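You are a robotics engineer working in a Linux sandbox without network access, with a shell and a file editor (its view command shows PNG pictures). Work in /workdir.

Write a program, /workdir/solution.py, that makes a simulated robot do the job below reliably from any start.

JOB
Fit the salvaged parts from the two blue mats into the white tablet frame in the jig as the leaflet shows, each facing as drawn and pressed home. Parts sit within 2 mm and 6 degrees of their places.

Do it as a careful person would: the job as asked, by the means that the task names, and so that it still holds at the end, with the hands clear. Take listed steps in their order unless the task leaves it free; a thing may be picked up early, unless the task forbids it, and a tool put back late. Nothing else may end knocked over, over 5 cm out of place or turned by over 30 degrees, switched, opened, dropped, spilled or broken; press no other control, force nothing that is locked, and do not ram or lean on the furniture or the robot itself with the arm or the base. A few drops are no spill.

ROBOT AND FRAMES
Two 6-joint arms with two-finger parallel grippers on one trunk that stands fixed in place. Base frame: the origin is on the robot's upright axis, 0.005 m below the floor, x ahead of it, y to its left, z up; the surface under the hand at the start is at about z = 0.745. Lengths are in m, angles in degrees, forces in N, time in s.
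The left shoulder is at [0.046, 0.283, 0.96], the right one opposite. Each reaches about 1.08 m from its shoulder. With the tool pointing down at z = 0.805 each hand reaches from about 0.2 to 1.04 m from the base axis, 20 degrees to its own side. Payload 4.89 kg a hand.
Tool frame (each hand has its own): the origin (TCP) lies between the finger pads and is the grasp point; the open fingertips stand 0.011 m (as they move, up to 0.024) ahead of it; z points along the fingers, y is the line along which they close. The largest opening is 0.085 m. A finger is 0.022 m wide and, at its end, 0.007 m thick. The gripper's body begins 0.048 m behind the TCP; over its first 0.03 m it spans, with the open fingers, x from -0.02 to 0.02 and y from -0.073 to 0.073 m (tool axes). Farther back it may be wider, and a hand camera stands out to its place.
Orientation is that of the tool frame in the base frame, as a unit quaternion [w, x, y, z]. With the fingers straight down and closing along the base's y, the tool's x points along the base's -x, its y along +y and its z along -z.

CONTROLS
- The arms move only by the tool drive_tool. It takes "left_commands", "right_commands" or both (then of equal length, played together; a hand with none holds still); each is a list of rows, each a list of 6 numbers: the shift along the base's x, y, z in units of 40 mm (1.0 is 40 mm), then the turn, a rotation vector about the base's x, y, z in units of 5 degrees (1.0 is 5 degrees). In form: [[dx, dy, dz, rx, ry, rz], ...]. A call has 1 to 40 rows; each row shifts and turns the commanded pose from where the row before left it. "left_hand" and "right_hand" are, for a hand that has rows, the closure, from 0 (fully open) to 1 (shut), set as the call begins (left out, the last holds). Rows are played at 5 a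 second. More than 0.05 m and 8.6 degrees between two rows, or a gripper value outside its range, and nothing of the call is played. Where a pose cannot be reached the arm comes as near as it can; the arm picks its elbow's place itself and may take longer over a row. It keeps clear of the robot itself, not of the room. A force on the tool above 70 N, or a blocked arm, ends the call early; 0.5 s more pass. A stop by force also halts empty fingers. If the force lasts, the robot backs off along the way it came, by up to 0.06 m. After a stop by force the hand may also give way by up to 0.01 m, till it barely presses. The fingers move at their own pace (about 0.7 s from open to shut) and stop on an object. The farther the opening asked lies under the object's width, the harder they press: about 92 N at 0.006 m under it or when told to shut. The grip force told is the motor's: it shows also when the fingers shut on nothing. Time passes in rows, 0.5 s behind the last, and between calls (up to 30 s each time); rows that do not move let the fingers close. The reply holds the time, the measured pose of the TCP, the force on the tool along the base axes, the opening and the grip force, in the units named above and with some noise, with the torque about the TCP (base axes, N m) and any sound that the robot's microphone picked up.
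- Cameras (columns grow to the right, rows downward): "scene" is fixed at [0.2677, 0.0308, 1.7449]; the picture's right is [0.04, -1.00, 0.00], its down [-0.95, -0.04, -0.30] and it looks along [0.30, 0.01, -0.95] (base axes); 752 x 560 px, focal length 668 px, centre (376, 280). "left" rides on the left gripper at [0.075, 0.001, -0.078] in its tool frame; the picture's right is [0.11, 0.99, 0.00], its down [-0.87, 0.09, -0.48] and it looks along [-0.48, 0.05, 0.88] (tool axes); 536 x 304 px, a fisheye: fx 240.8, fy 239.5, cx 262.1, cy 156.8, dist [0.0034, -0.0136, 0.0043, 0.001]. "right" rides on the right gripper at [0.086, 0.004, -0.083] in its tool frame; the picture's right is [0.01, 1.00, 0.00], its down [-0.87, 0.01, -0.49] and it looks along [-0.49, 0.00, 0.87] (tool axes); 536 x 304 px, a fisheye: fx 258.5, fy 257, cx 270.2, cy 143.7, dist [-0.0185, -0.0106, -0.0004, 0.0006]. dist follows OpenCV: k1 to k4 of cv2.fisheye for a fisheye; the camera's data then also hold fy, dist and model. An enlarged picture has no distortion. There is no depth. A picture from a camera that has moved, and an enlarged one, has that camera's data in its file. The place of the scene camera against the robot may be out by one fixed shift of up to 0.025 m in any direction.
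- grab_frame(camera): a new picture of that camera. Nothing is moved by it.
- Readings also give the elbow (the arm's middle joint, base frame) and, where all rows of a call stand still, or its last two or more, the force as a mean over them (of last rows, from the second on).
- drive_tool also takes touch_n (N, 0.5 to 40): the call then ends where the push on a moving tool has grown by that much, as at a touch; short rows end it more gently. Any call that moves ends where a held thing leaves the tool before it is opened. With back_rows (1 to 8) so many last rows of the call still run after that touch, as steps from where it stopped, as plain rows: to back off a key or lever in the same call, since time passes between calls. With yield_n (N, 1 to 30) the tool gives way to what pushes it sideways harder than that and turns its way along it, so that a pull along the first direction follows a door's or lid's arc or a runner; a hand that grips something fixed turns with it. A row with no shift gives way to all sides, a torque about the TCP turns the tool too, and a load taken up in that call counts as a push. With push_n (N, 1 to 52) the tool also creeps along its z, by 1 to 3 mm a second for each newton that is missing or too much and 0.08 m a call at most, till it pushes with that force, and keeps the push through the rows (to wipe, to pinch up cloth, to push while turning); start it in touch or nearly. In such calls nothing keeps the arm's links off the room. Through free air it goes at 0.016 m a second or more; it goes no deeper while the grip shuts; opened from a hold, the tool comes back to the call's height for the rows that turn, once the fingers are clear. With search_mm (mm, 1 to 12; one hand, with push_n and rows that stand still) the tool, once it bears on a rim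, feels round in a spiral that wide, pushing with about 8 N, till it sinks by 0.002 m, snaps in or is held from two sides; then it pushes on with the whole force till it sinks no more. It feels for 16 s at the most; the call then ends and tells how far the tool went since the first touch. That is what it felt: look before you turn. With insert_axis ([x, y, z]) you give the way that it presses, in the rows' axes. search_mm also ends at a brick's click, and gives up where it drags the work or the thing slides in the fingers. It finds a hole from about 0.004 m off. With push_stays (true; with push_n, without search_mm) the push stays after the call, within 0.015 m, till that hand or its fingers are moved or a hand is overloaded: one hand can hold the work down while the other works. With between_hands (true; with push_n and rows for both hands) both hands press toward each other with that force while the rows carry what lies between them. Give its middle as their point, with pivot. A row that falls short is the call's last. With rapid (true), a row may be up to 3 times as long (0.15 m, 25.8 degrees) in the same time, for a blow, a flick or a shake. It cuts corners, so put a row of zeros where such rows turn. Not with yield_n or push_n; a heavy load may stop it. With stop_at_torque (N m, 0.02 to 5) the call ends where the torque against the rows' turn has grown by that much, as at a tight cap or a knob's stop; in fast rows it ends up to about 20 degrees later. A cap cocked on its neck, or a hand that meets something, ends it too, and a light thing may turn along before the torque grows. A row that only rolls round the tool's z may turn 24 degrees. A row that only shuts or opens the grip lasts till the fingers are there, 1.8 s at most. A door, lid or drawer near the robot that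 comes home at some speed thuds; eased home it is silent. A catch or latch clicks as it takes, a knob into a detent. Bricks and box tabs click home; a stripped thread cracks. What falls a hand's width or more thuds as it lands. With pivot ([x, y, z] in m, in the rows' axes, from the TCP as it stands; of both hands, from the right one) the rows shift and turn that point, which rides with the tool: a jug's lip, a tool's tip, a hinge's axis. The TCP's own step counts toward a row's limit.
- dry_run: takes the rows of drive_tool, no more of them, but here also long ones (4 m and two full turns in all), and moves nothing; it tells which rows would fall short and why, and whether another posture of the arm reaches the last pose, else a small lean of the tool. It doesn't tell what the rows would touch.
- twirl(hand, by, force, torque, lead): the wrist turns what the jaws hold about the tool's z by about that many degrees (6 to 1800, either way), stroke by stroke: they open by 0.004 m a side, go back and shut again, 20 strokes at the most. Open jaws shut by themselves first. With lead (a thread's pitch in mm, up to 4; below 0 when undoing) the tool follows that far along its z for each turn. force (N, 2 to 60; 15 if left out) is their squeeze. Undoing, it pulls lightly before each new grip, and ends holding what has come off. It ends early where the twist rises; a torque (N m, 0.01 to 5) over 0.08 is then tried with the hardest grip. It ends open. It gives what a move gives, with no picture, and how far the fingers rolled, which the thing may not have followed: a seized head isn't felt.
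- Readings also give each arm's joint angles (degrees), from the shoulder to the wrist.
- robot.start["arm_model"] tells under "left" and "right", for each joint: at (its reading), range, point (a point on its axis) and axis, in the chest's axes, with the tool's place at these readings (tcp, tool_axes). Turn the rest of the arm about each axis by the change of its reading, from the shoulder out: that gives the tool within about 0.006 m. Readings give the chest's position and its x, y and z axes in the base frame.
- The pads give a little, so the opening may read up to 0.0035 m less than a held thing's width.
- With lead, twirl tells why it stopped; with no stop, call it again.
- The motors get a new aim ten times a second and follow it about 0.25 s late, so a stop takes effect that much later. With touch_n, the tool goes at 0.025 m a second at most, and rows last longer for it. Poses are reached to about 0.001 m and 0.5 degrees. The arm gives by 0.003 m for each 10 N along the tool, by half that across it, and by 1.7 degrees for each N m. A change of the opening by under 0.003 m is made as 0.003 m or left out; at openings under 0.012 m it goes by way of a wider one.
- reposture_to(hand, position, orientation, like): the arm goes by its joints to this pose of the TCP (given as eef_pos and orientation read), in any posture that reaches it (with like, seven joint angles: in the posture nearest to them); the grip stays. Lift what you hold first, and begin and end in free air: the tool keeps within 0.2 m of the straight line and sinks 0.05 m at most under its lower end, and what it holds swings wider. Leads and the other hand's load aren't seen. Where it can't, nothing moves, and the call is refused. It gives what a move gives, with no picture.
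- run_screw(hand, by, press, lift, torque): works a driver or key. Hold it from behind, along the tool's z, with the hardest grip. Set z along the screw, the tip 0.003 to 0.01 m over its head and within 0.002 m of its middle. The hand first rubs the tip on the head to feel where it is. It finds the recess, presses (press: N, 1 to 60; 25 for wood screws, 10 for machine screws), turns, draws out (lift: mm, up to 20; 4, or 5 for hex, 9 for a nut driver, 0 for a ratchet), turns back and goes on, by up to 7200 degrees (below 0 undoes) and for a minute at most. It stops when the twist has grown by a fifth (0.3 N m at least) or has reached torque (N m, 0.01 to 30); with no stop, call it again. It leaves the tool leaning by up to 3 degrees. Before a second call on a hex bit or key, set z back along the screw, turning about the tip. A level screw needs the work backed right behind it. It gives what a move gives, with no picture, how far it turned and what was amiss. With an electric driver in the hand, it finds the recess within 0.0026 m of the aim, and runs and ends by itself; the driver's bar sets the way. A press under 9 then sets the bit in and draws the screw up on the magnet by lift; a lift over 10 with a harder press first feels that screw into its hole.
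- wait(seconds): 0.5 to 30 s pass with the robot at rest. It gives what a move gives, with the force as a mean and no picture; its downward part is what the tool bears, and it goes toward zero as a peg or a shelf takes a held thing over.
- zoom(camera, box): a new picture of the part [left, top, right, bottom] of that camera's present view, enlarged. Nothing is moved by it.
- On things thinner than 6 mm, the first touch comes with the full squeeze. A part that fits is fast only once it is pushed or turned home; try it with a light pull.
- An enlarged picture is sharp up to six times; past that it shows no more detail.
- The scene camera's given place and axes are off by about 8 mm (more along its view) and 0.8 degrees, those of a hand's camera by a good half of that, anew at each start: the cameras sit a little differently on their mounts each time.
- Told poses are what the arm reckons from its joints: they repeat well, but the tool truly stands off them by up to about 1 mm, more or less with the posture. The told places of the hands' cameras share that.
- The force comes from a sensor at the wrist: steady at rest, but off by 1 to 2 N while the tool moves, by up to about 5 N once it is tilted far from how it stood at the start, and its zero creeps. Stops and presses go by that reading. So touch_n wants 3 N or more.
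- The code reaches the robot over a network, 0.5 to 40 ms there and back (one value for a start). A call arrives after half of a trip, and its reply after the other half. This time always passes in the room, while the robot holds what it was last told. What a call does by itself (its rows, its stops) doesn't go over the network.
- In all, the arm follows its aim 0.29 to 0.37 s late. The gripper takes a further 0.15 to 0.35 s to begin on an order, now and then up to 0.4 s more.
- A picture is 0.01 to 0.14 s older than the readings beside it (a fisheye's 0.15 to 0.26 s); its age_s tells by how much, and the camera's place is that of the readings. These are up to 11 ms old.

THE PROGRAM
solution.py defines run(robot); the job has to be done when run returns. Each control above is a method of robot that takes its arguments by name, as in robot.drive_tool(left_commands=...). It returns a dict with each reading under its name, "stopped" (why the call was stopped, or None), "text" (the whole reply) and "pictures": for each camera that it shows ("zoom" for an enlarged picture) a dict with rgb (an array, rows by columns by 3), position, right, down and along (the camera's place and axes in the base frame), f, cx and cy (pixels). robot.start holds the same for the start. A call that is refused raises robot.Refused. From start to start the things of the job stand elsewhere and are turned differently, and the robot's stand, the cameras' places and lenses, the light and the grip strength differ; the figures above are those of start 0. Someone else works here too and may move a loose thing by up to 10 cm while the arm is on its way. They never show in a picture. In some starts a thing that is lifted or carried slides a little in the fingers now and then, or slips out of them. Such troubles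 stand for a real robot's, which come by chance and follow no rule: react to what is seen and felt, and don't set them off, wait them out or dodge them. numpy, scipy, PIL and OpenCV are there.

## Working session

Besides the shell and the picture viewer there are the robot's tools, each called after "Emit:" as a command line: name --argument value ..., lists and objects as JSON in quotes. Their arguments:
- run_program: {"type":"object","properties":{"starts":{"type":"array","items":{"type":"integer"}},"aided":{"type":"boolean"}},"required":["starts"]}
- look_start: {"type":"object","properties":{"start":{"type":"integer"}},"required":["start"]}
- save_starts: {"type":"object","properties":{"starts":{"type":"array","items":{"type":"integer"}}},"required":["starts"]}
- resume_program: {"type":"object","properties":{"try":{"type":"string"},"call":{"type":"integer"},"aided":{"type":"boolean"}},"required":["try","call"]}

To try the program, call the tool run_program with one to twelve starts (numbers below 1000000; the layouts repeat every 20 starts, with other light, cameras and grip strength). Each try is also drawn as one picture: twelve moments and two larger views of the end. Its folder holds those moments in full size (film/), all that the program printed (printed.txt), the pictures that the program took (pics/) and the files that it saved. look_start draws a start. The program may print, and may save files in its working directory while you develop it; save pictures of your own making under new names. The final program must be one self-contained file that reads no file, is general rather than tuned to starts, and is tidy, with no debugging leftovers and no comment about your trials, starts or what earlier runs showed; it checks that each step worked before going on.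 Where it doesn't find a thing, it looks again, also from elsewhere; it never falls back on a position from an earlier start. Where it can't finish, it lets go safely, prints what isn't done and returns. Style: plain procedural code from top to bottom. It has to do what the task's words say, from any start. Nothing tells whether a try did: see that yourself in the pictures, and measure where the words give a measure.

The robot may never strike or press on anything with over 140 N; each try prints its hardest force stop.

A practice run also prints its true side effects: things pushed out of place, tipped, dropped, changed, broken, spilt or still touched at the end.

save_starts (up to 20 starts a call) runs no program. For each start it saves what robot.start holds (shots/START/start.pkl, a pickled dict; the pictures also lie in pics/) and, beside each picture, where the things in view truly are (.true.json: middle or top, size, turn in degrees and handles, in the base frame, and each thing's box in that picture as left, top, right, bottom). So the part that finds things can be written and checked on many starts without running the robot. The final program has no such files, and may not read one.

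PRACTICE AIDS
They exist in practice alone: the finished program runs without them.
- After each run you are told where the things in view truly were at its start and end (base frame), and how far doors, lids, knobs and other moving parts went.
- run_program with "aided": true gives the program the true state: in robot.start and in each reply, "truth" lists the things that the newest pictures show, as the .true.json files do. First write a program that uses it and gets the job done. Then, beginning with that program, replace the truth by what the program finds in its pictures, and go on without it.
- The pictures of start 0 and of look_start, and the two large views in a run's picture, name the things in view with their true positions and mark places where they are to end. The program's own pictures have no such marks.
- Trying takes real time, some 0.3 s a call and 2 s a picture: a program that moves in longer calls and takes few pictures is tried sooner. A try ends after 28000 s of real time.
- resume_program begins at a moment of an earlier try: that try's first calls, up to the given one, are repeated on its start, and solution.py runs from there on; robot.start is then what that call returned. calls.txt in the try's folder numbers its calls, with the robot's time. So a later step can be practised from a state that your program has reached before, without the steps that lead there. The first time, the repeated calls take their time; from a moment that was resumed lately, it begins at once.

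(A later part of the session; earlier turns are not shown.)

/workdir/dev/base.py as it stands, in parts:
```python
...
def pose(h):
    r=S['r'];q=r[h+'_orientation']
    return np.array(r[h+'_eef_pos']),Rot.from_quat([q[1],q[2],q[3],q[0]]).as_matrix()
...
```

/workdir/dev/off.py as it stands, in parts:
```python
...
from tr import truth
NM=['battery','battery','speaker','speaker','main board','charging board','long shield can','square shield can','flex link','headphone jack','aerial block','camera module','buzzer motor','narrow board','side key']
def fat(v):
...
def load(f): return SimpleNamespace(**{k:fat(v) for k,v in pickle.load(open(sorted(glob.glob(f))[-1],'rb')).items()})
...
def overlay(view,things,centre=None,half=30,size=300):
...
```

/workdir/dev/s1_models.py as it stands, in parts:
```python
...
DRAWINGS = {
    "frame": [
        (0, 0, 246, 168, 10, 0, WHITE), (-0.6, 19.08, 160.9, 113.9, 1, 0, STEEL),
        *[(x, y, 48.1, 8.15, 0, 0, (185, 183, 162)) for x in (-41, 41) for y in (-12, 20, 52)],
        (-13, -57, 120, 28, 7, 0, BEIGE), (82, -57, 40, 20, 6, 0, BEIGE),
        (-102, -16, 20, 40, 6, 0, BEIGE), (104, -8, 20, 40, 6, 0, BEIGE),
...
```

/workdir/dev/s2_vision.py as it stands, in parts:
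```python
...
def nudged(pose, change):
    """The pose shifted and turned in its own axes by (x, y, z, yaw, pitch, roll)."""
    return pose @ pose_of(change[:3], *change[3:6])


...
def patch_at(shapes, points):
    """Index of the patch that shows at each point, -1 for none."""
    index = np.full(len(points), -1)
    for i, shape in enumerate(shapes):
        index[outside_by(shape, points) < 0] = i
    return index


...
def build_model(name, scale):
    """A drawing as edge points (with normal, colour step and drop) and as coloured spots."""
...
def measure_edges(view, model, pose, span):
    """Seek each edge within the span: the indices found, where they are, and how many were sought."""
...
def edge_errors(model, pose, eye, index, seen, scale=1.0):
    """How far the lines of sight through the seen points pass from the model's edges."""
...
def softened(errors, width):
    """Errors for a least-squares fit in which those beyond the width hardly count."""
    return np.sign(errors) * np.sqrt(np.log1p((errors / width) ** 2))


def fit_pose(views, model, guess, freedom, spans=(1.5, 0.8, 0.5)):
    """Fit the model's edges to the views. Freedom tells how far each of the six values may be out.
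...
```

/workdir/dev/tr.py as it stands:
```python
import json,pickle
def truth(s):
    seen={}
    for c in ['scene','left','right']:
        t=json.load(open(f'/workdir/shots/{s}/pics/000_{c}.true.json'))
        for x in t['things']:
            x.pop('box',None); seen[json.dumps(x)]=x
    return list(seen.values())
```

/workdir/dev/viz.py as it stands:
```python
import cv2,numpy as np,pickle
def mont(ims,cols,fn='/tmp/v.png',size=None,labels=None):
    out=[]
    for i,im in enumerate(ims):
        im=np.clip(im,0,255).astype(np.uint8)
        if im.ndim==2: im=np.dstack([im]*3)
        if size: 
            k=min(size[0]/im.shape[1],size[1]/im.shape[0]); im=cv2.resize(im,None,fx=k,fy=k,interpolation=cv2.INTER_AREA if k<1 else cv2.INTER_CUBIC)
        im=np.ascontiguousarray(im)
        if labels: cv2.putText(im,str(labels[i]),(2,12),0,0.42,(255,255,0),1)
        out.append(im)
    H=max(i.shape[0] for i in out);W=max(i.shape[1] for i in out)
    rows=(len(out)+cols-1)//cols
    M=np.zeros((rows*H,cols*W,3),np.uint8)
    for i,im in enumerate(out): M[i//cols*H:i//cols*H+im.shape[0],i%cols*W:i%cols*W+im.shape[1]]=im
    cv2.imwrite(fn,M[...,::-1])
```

View /tmp/v.png

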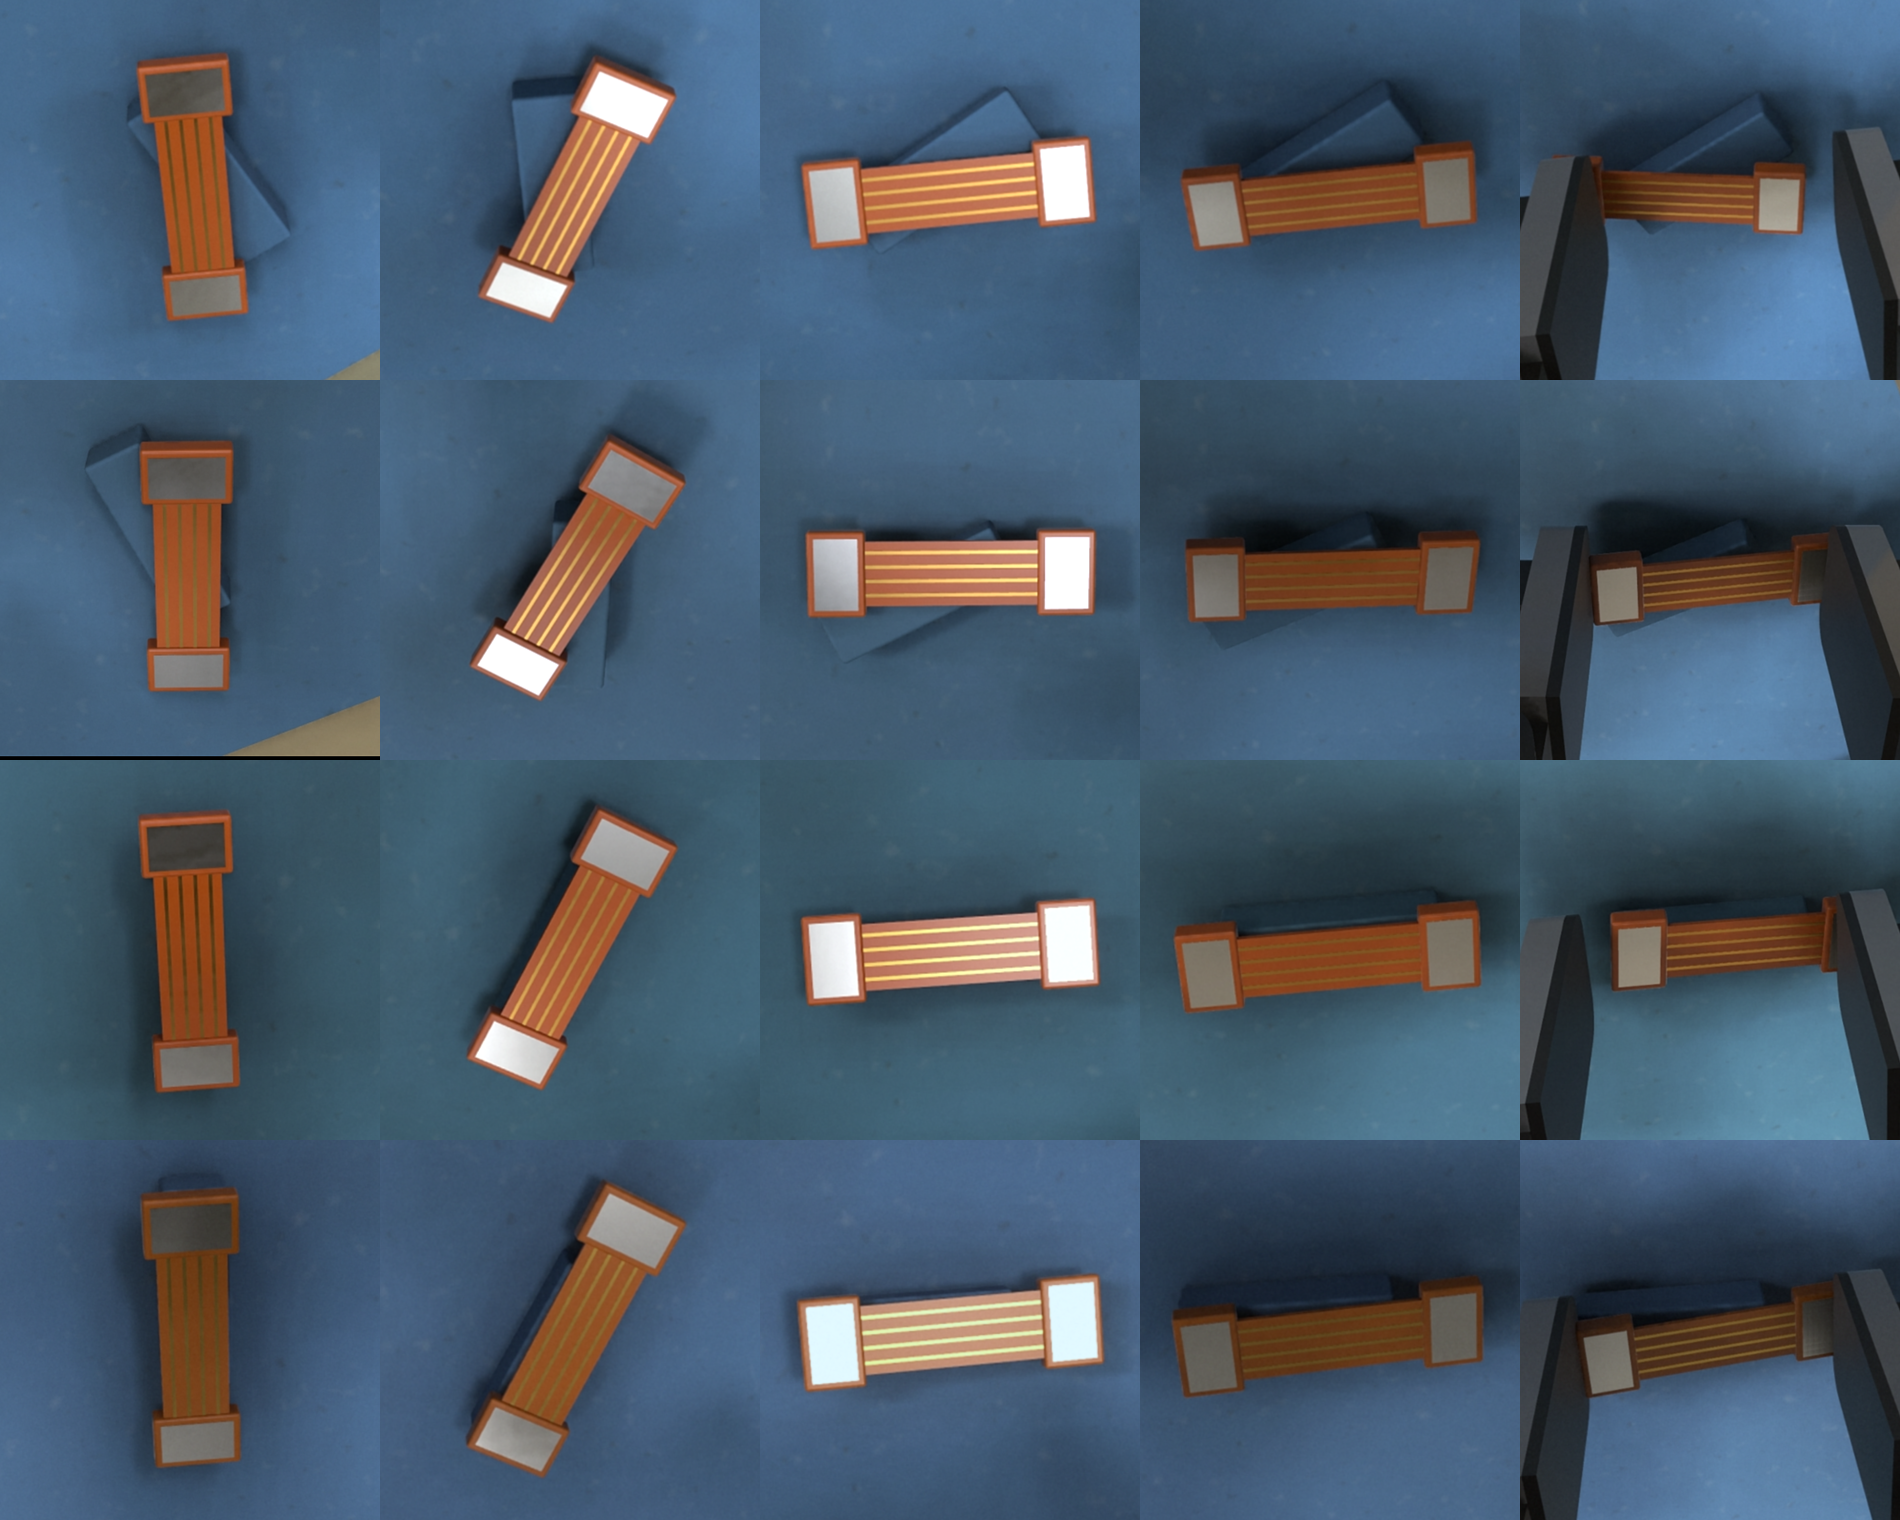

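```bash
cd /workdir/dev; cat > t5.py <<'EOF'
from off import *
cv2.setNumThreads(1)
from multiprocessing import Pool
import copy
def one(n):
    t=n.replace(' ','_');D=[load(f) for f in sorted(glob.glob(f'../runs/012_start*/k*views_{t}.pkl'))]
    base=[list(p) for p in DRAWINGS[n]];K=len(base);o=''
    for it in range(2):
        obs=[]
        for j,d in enumerate(D):
            m=build_model(n,d.scale);sh=np.array([p[:6] for p in DRAWINGS[n]],float)*d.scale
            own=patch_at(sh,m.points-0.1*m.normals)
            d.pose,share=fit_pose(d.views,m,d.pose,(2,2,2,3,1,1) if n!='flex link' else (2,2,2,3,5,5),(1,.6,.5));o+=' %.2f'%share
            for k,v in enumerate(d.views):
                p,_=fit_pose([v],m,d.pose,(.4,.4,.01,.3,.01,.01),(.6,.5))
                idx,seen,_=measure_edges(v,m,p,0.6);obs.append((j,4*j+k,m,own,v.camera[:3,3],idx,seen))
        def res(x):
            P=x[:5*K].reshape(K,5);Q=x[5*K:5*K+24].reshape(4,6);V=x[5*K+24:].reshape(16,2);r=[]
            for j,k,m,own,eye,idx,seen in obs:
                mm=copy.copy(m);mm.points=m.points+np.c_[P[own,:2]+P[own,2:4]/2*m.normals[:,:2],P[own,4]]
                e=edge_errors(mm,nudged(D[j].pose,Q[j]+np.r_[V[k],0,0,0,0]),eye,idx,seen);r.append(0.4*softened(e,0.12))
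            return np.r_[np.concatenate(r),(P/[.3,.3,.5,.5,.4]).ravel(),P[0,:2]*30,V.ravel()/0.2,(Q[:,4:]/(5 if n=='flex link' else .2)).ravel()]
        x=least_squares(res,np.zeros(5*K+56),ftol=1e-4,max_nfev=25).x;P=x[:5*K].reshape(K,5)
        DRAWINGS[n]=[(p[0]+c[0],p[1]+c[1],p[2]+c[2],p[3]+c[3],(p[2]+c[2])/2 if np.isclose(2*p[4],p[2]) else p[4],p[5]+c[4],p[6]) for p,c in zip(DRAWINGS[n],P)]
        tops=[d.top-(d.pose[2,3]+x[5*K+6*j+2]) for j,d in enumerate(D)]
        break
    return n+o+' touch-foot '+str(np.round(tops,1))+'\n'+''.join('    %s -> %s\n'%(np.round(np.array(b[:4]+b[5:6],float),2).tolist(),np.round(c,2).tolist()) for b,c in zip(base,P) if np.abs(c).max()>0.13)
for r in Pool(2).map(one,list(DRAWINGS)[1:]):print(r,end='')
EOF
time python3 t5.py
```

```text
main board 0.98 0.77 0.85 0.68 touch-foot [3.  2.9 3.9 3.6]
    [0.0, 0.0, 120.0, 28.0, 1.6] -> [-0.0, 0.0, 0.15, 0.07, 0.01]
    [-38.0, 0.0, 25.4, 17.4, 2.8] -> [0.02, -0.01, -0.19, -0.2, 0.09]
    [0.0, 0.0, 17.4, 17.4, 2.8] -> [0.02, -0.0, -0.17, -0.19, 0.07]
    [51.0, 0.0, 8.0, 12.0, 2.8] -> [0.03, 0.0, 0.15, 0.08, -0.05]
charging board 0.90 0.79 0.90 0.84 touch-foot [2.7 2.7 2.8 2.9]
    [-12.4, -7.3, 1.7, 1.7, 1.6] -> [0.04, -0.09, -0.1, -0.11, 0.14]
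    [-0.8, -3.1, 10.2, 4.9, 2.5] -> [-0.17, 0.12, -0.01, 0.09, -0.04]
    [8.5, -6.6, 8.4, 6.6, 2.9] -> [-0.04, 0.09, 0.05, -0.06, -0.38]
long shield can 0.71 0.78 1.00 0.96 touch-foot [2.6 3.1 3.1 3.3]
square shield can 0.92 0.99 0.97 0.93 touch-foot [2.5 3.4 3.1 3.3]
flex link 0.77 0.94 0.83 0.99 touch-foot [2.4 3.2 2.8 3.2]
    [16.0, 0.0, 8.0, 12.0, 2.9] -> [0.05, -0.01, -0.18, -0.03, -0.15]
    [-16.0, 0.0, 6.3, 10.3, 3.0] -> [-0.03, -0.01, -0.2, -0.19, 0.1]
    [16.0, 0.0, 6.3, 10.3, 3.0] -> [-0.02, -0.01, -0.21, -0.19, 0.09]
headphone jack 0.67 0.97 0.98 0.96 touch-foot [4.6 5.5 5.3 5.7]
    [0.0, 0.0, 16.0, 9.5, 5.4] -> [0.0, -0.0, -0.11, -0.04, -0.19]
side key 0.97 0.97 0.94 0.80 touch-foot [5.3 5.2 5.  7.3]
    [0.0, 0.0, 4.2, 21.0, 5.4] -> [0.0, 0.0, 0.09, 0.15, -0.0]
camera module 0.68 0.92 0.75 0.95 touch-foot [5.4 6.2 6.4 6.4]
    [0.0, 0.0, 10.6, 10.6, 4.9] -> [-0.0, -0.0, -0.11, -0.13, -0.09]
    [0.0, 0.0, 8.8, 8.8, 6.0] -> [0.04, 0.04, 0.14, 0.09, 0.08]
    [0.0, 0.0, 4.4, 4.4, 6.2] -> [0.07, 0.05, -0.17, -0.17, 0.01]
aerial block 0.60 0.45 0.83 0.66 touch-foot [3.3 2.1 3.7 3.5]
    [0.0, 0.0, 12.0, 24.0, 3.6] -> [0.0, -0.0, 0.06, 0.0, -0.14]
buzzer motor 0.54 0.82 0.72 0.71 touch-foot [4.8 5.3 5.5 5.7]
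    [0.0, 0.0, 13.0, 13.0, 4.0] -> [-0.0, -0.0, -0.04, -0.08, -0.32]
    [0.0, 0.0, 10.0, 10.0, 4.9] -> [0.01, 0.0, 0.02, -0.0, 0.32]
narrow board 0.68 0.88 0.94 0.80 touch-foot [1.9 2.6 2.7 3. ]
    [0.0, 0.0, 26.0, 10.0, 1.3] -> [-0.0, -0.0, 0.08, -0.0, 0.16]
    [8.0, 0.0, 6.0, 6.0, 2.8] -> [-0.03, 0.03, 0.11, 0.14, -0.15]
speaker 0.83 0.79 0.92 0.48 touch-foot [4.8 5.  5.3 6.1]
battery 1.00 0.95 0.97 0.71 touch-foot [3.9 3.9 4.3 4.7]
    [0.0, 0.0, 56.0, 100.0, 4.0] -> [-0.0, 0.0, 0.11, 0.17, -0.01]
    [0.0, 5.0, 46.0, 70.0, 4.0] -> [0.07, -0.02, 0.16, 0.15, -0.02]
    [-12.0, -45.5, 6.0, 5.0, 4.0] -> [0.06, -0.05, 0.19, 0.19, -0.0]
    [12.0, -45.5, 6.0, 5.0, 4.0] -> [0.09, -0.05, 0.17, 0.19, -0.01]
real	0m27.420s
user	0m53.651s
sys	0m0.358s
```

```bash
cd /workdir/dev; cat > t4.py <<'EOF'
from off import *
ims=[]
for s,n in ((25,'aerial block'),(21,'buzzer motor'),(28,'camera module'),(32,'side key'),(25,'long shield can'),(21,'narrow board')):
    t=n.replace(' ','_')
    d=load(f'../runs/012_start{s}/k*views_{t}.pkl');m=build_model(n,d.scale);ims+=[overlay(v,[(m,d.pose)],d.pose[:3,3]+[0,0,2],half=m.size.max()*.45+4,size=315) for v in d.views[::2]+d.views[3:]]
mont(ims,6)
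EOF
python3 t4.py
```

```text
(no output)
```

View /tmp/v.png

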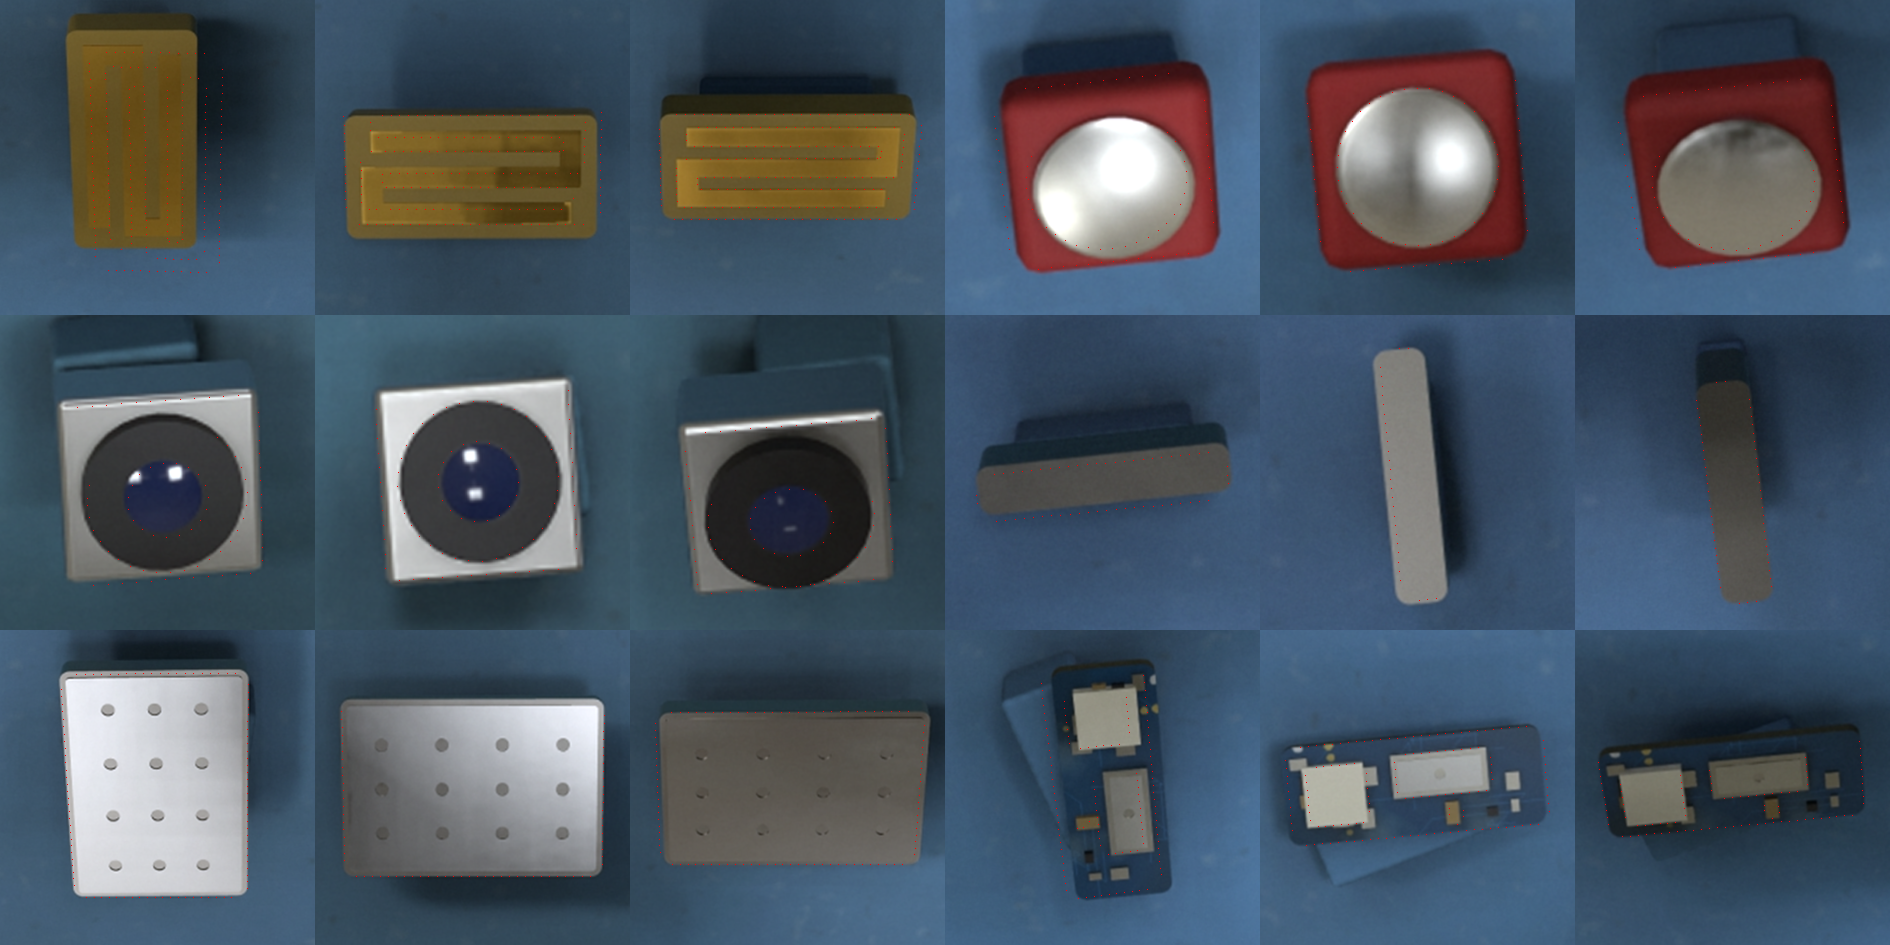

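```bash
cd /workdir/dev; ls -la; cat build.sh; cat s1_models.py
```

```text
total 184128
drwxr-xr-x 2 agent agent      4096 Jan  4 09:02 .
drwxr-xr-x 8 agent agent      4096 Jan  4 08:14 ..
-rw-r--r-- 1 agent agent 136456802 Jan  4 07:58 L5.pkl
-rw-r--r-- 1 agent agent  51913227 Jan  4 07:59 PP.pkl
-rw-r--r-- 1 agent agent      2552 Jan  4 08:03 PW.pkl
-rw-r--r-- 1 agent agent      2225 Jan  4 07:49 base.py
-rwxr-xr-x 1 agent agent       195 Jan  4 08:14 build.sh
-rw-r--r-- 1 agent agent      2445 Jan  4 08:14 devtail.py
-rw-r--r-- 1 agent agent       842 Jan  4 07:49 e1.py
-rw-r--r-- 1 agent agent      2210 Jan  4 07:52 e2.py
-rw-r--r-- 1 agent agent      1573 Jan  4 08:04 e3.py
-rw-r--r-- 1 agent agent       634 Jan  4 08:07 e4.py
-rw-r--r-- 1 agent agent      2421 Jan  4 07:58 fit2.py
-rw-r--r-- 1 agent agent      3370 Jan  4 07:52 fitframe.py
-rw-r--r-- 1 agent agent      2816 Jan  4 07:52 frame0.pkl
-rw-r--r-- 1 agent agent      2788 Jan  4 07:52 geo.py
-rw-r--r-- 1 agent agent      1810 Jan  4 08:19 off.py
-rw-r--r-- 1 agent agent      3199 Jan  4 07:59 parts1.py
-rw-r--r-- 1 agent agent      2075 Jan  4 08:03 parts2.py
-rw-r--r-- 1 agent agent      1508 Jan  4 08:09 q.py
-rw-r--r-- 1 agent agent      4246 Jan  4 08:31 s1_models.py
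-rw-r--r-- 1 agent agent     14386 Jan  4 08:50 s2_vision.py
-rw-r--r-- 1 agent agent      5952 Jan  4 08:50 s3_robot.py
-rw-r--r-- 1 agent agent      5791 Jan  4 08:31 s4_survey.py
-rw-r--r-- 1 agent agent      1492 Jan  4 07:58 seats.py
-rw-r--r-- 1 agent agent      1327 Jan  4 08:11 t1.py
-rw-r--r-- 1 agent agent      1528 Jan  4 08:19 t2.py
-rw-r--r-- 1 agent agent       486 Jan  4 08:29 t3.py
-rw-r--r-- 1 agent agent       392 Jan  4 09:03 t4.py
-rw-r--r-- 1 agent agent      1965 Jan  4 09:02 t5.py
-rw-r--r-- 1 agent agent       270 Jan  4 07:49 tr.py
-rw-r--r-- 1 agent agent       800 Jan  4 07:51 viz.py
-rw-r--r-- 1 agent agent      1382 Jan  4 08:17 x1.py
-rw-r--r-- 1 agent agent      7527 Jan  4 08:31 x2.py
-rw-r--r-- 1 agent agent      5794 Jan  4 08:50 x3.py
#!/bin/bash
# build.sh piece...   (dev build)
cd /workdir/dev; (cat s1_models.py; echo; echo; cat s2_vision.py s3_robot.py "$@" devtail.py) > ../solution.py; python3 -m py_compile ../solution.py
"""Fit the salvaged parts from the two blue mats into the tablet frame, in the leaflet's order.

Lengths are in mm and angles in degrees. A pose is a 4 x 4 matrix into the base frame.
"""
import itertools
from types import SimpleNamespace

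import cv2
import numpy as np
from scipy.optimize import least_squares
from scipy.spatial.transform import Rotation

# ---------------------------------------------------------------- what the things look like

WHITE, BEIGE, STEEL, SILVER = (200, 200, 196), (165, 163, 142), (128, 130, 134), (175, 175, 170)
GREY, DARK, BLACK = (125, 122, 120), (62, 62, 64), (45, 45, 47)
GOLD, BRASS, YELLOW, ORANGE = (195, 155, 70), (130, 105, 52), (205, 155, 45), (175, 98, 58)
RED, GREEN, TEAL, NAVY, LENS = (115, 40, 38), (55, 110, 62), (45, 105, 112), (45, 72, 100), (25, 30, 65)


def mirrored(x, y, dx, dy, *rest):
    """The same patch at x +- dx and y +- dy."""
    return [(x + a, y + b, *rest) for a in {-dx, dx} for b in {-dy, dy}]


# A drawing lists patches (x, y, width, length, corner radius, height, colour) in painting order,
# the outline first, facing as in the leaflet's view from above. The true size is measured.
DRAWINGS = {
    "frame": [
        (0, 0, 246, 168, 10, 0, WHITE), (-0.6, 19.08, 160.9, 113.9, 1, 0, STEEL),
        *[(x, y, 48.1, 8.15, 0, 0, (185, 183, 162)) for x in (-41, 41) for y in (-12, 20, 52)],
        (-13, -57, 120, 28, 7, 0, BEIGE), (82, -57, 40, 20, 6, 0, BEIGE),
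        (-102, -16, 20, 40, 6, 0, BEIGE), (104, -8, 20, 40, 6, 0, BEIGE),
        (-103, -61, 16, 9.6, 4, 0, BEIGE), (-93, 30, 12, 24, 4.5, 0, BEIGE),
        (-99, 66, 11, 11, 4, 0, BEIGE), (96, 68, 26, 10, 4, 0, BEIGE), (104, 38, 13, 13, 4.5, 0, BEIGE),
        (88.86, -35.9, 7.65, 7.65, 1, 0, DARK), (-114.56, 17.93, 2.6, 11.95, 0, 0, DARK),
        (-112.04, -43.9, 5.65, 3.68, 0, 0, DARK)],
    "main board": [
        (0, 0, 120, 28, 1, 1.6, GREEN), (33.25, 2.6, 11.8, 5.7, 0, 2.4, SILVER),
        (27, -5.5, 12.2, 5.7, 0, 2.4, SILVER), (39.1, -6.6, 5, 4.3, 0, 2.4, SILVER),
        *mirrored(-38, 0, 11.9, 7.9, 5.4, 5.4, 0, 3.8, WHITE),
        *mirrored(0, 0, 7.9, 7.9, 5.4, 5.4, 0, 3.8, WHITE),
        *mirrored(51, 0, 3.7, 5.7, 3.8, 3.8, 0, 3.8, WHITE),
        (-38, 0, 26.8, 18.8, 0, 2.8, GOLD), (-38, 0, 25.4, 17.4, 0, 2.8, DARK),
        (0, 0, 18.8, 18.8, 0, 2.8, GOLD), (0, 0, 17.4, 17.4, 0, 2.8, DARK), (51, 0, 8, 12, 0, 2.8, WHITE)],
    "charging board": [
        (0, 0, 40, 20, 1, 1.6, TEAL),
        *[(x, y, size, size, size / 2, 1.6, colour) for size, colour in ((3.6, GOLD), (1.7, BLACK))
          for x, y in ((12.4, 7.3), (-12.4, 7.3), (-12.4, -7.3))],
        (-0.8, -3.1, 10.2, 4.9, 0, 2.5, DARK), (8.5, -6.6, 8.4, 6.6, 1, 2.9, SILVER), (-12, 0, 8, 12, 0, 2.8, WHITE)],
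    "long shield can": [(0, 0, 26, 18, 1, 2.6, SILVER)],
    "square shield can": [(0, 0, 18, 18, 1, 2.6, SILVER)],
    "flex link": [
        (0, 0, 40, 9, 0, 2.4, ORANGE), *mirrored(0, 0, 16, 0, 8, 12, 0, 2.9, ORANGE),
        *mirrored(0, 0, 16, 0, 6.3, 10.3, 0, 3, SILVER)],
    "headphone jack": [
        (0, 0, 16, 9.5, 0.5, 5.4, WHITE), (-6.4, 0, 2.8, 8.4, 0, 5.4, BLACK),
        *[(x, 0, 1.5, 8, 0, 5.4, GOLD) for x in (-2, 2, 5.5)]],
    "side key": [(0, 0, 4.2, 21, 1.2, 5.4, GREY)],
    "camera module": [(0, 0, 10.6, 10.6, 0.3, 4.9, SILVER), (0, 0, 8.8, 8.8, 4.4, 6, BLACK),
                      (0, 0, 4.4, 4.4, 2.2, 6.2, LENS)],
    "aerial block": [
        (0, 0, 12, 24, 1, 3.6, BRASS), (-3.5, 0.5, 2.1, 20, 0, 3.6, GOLD), (0, 0, 2.1, 21, 0, 3.6, GOLD),
        (3.5, -0.5, 2.1, 20, 0, 3.6, GOLD), (-1.75, 9.5, 5.6, 2, 0, 3.6, GOLD), (1.75, -9.5, 5.6, 2, 0, 3.6, GOLD)],
    "buzzer motor": [(0, 0, 13, 13, 1.5, 4, RED), (0, 0, 10, 10, 5, 4.9, SILVER)],
    "narrow board": [
        (0, 0, 26, 10, 1, 1.3, NAVY), (-2.7, -1.2, 9.6, 4.4, 0, 2.4, SILVER),
        (-3.65, 3, 1.4, 2.3, 0, 1.9, GOLD), (8, 0, 6, 6, 0, 2.8, WHITE)],
    "speaker": [
        (0, 0, 20, 40, 2, 5, BLACK), *mirrored(0, 0, 4, 16, 3.1, 3.1, 0, 5, GOLD),
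        (0, 0, 13.1, 24, 4, 5, GREY), (0, 0, 10.6, 21.1, 3, 5, DARK)],
    "battery": [
        (0, 0, 56, 100, 2, 4, WHITE), (0, 5, 46, 70, 1, 4, DARK), (0, -45, 56, 10, 0, 4, YELLOW),
        *mirrored(0, -45.5, 12, 0, 6, 5, 0, 4, (225, 195, 110))],
}
```

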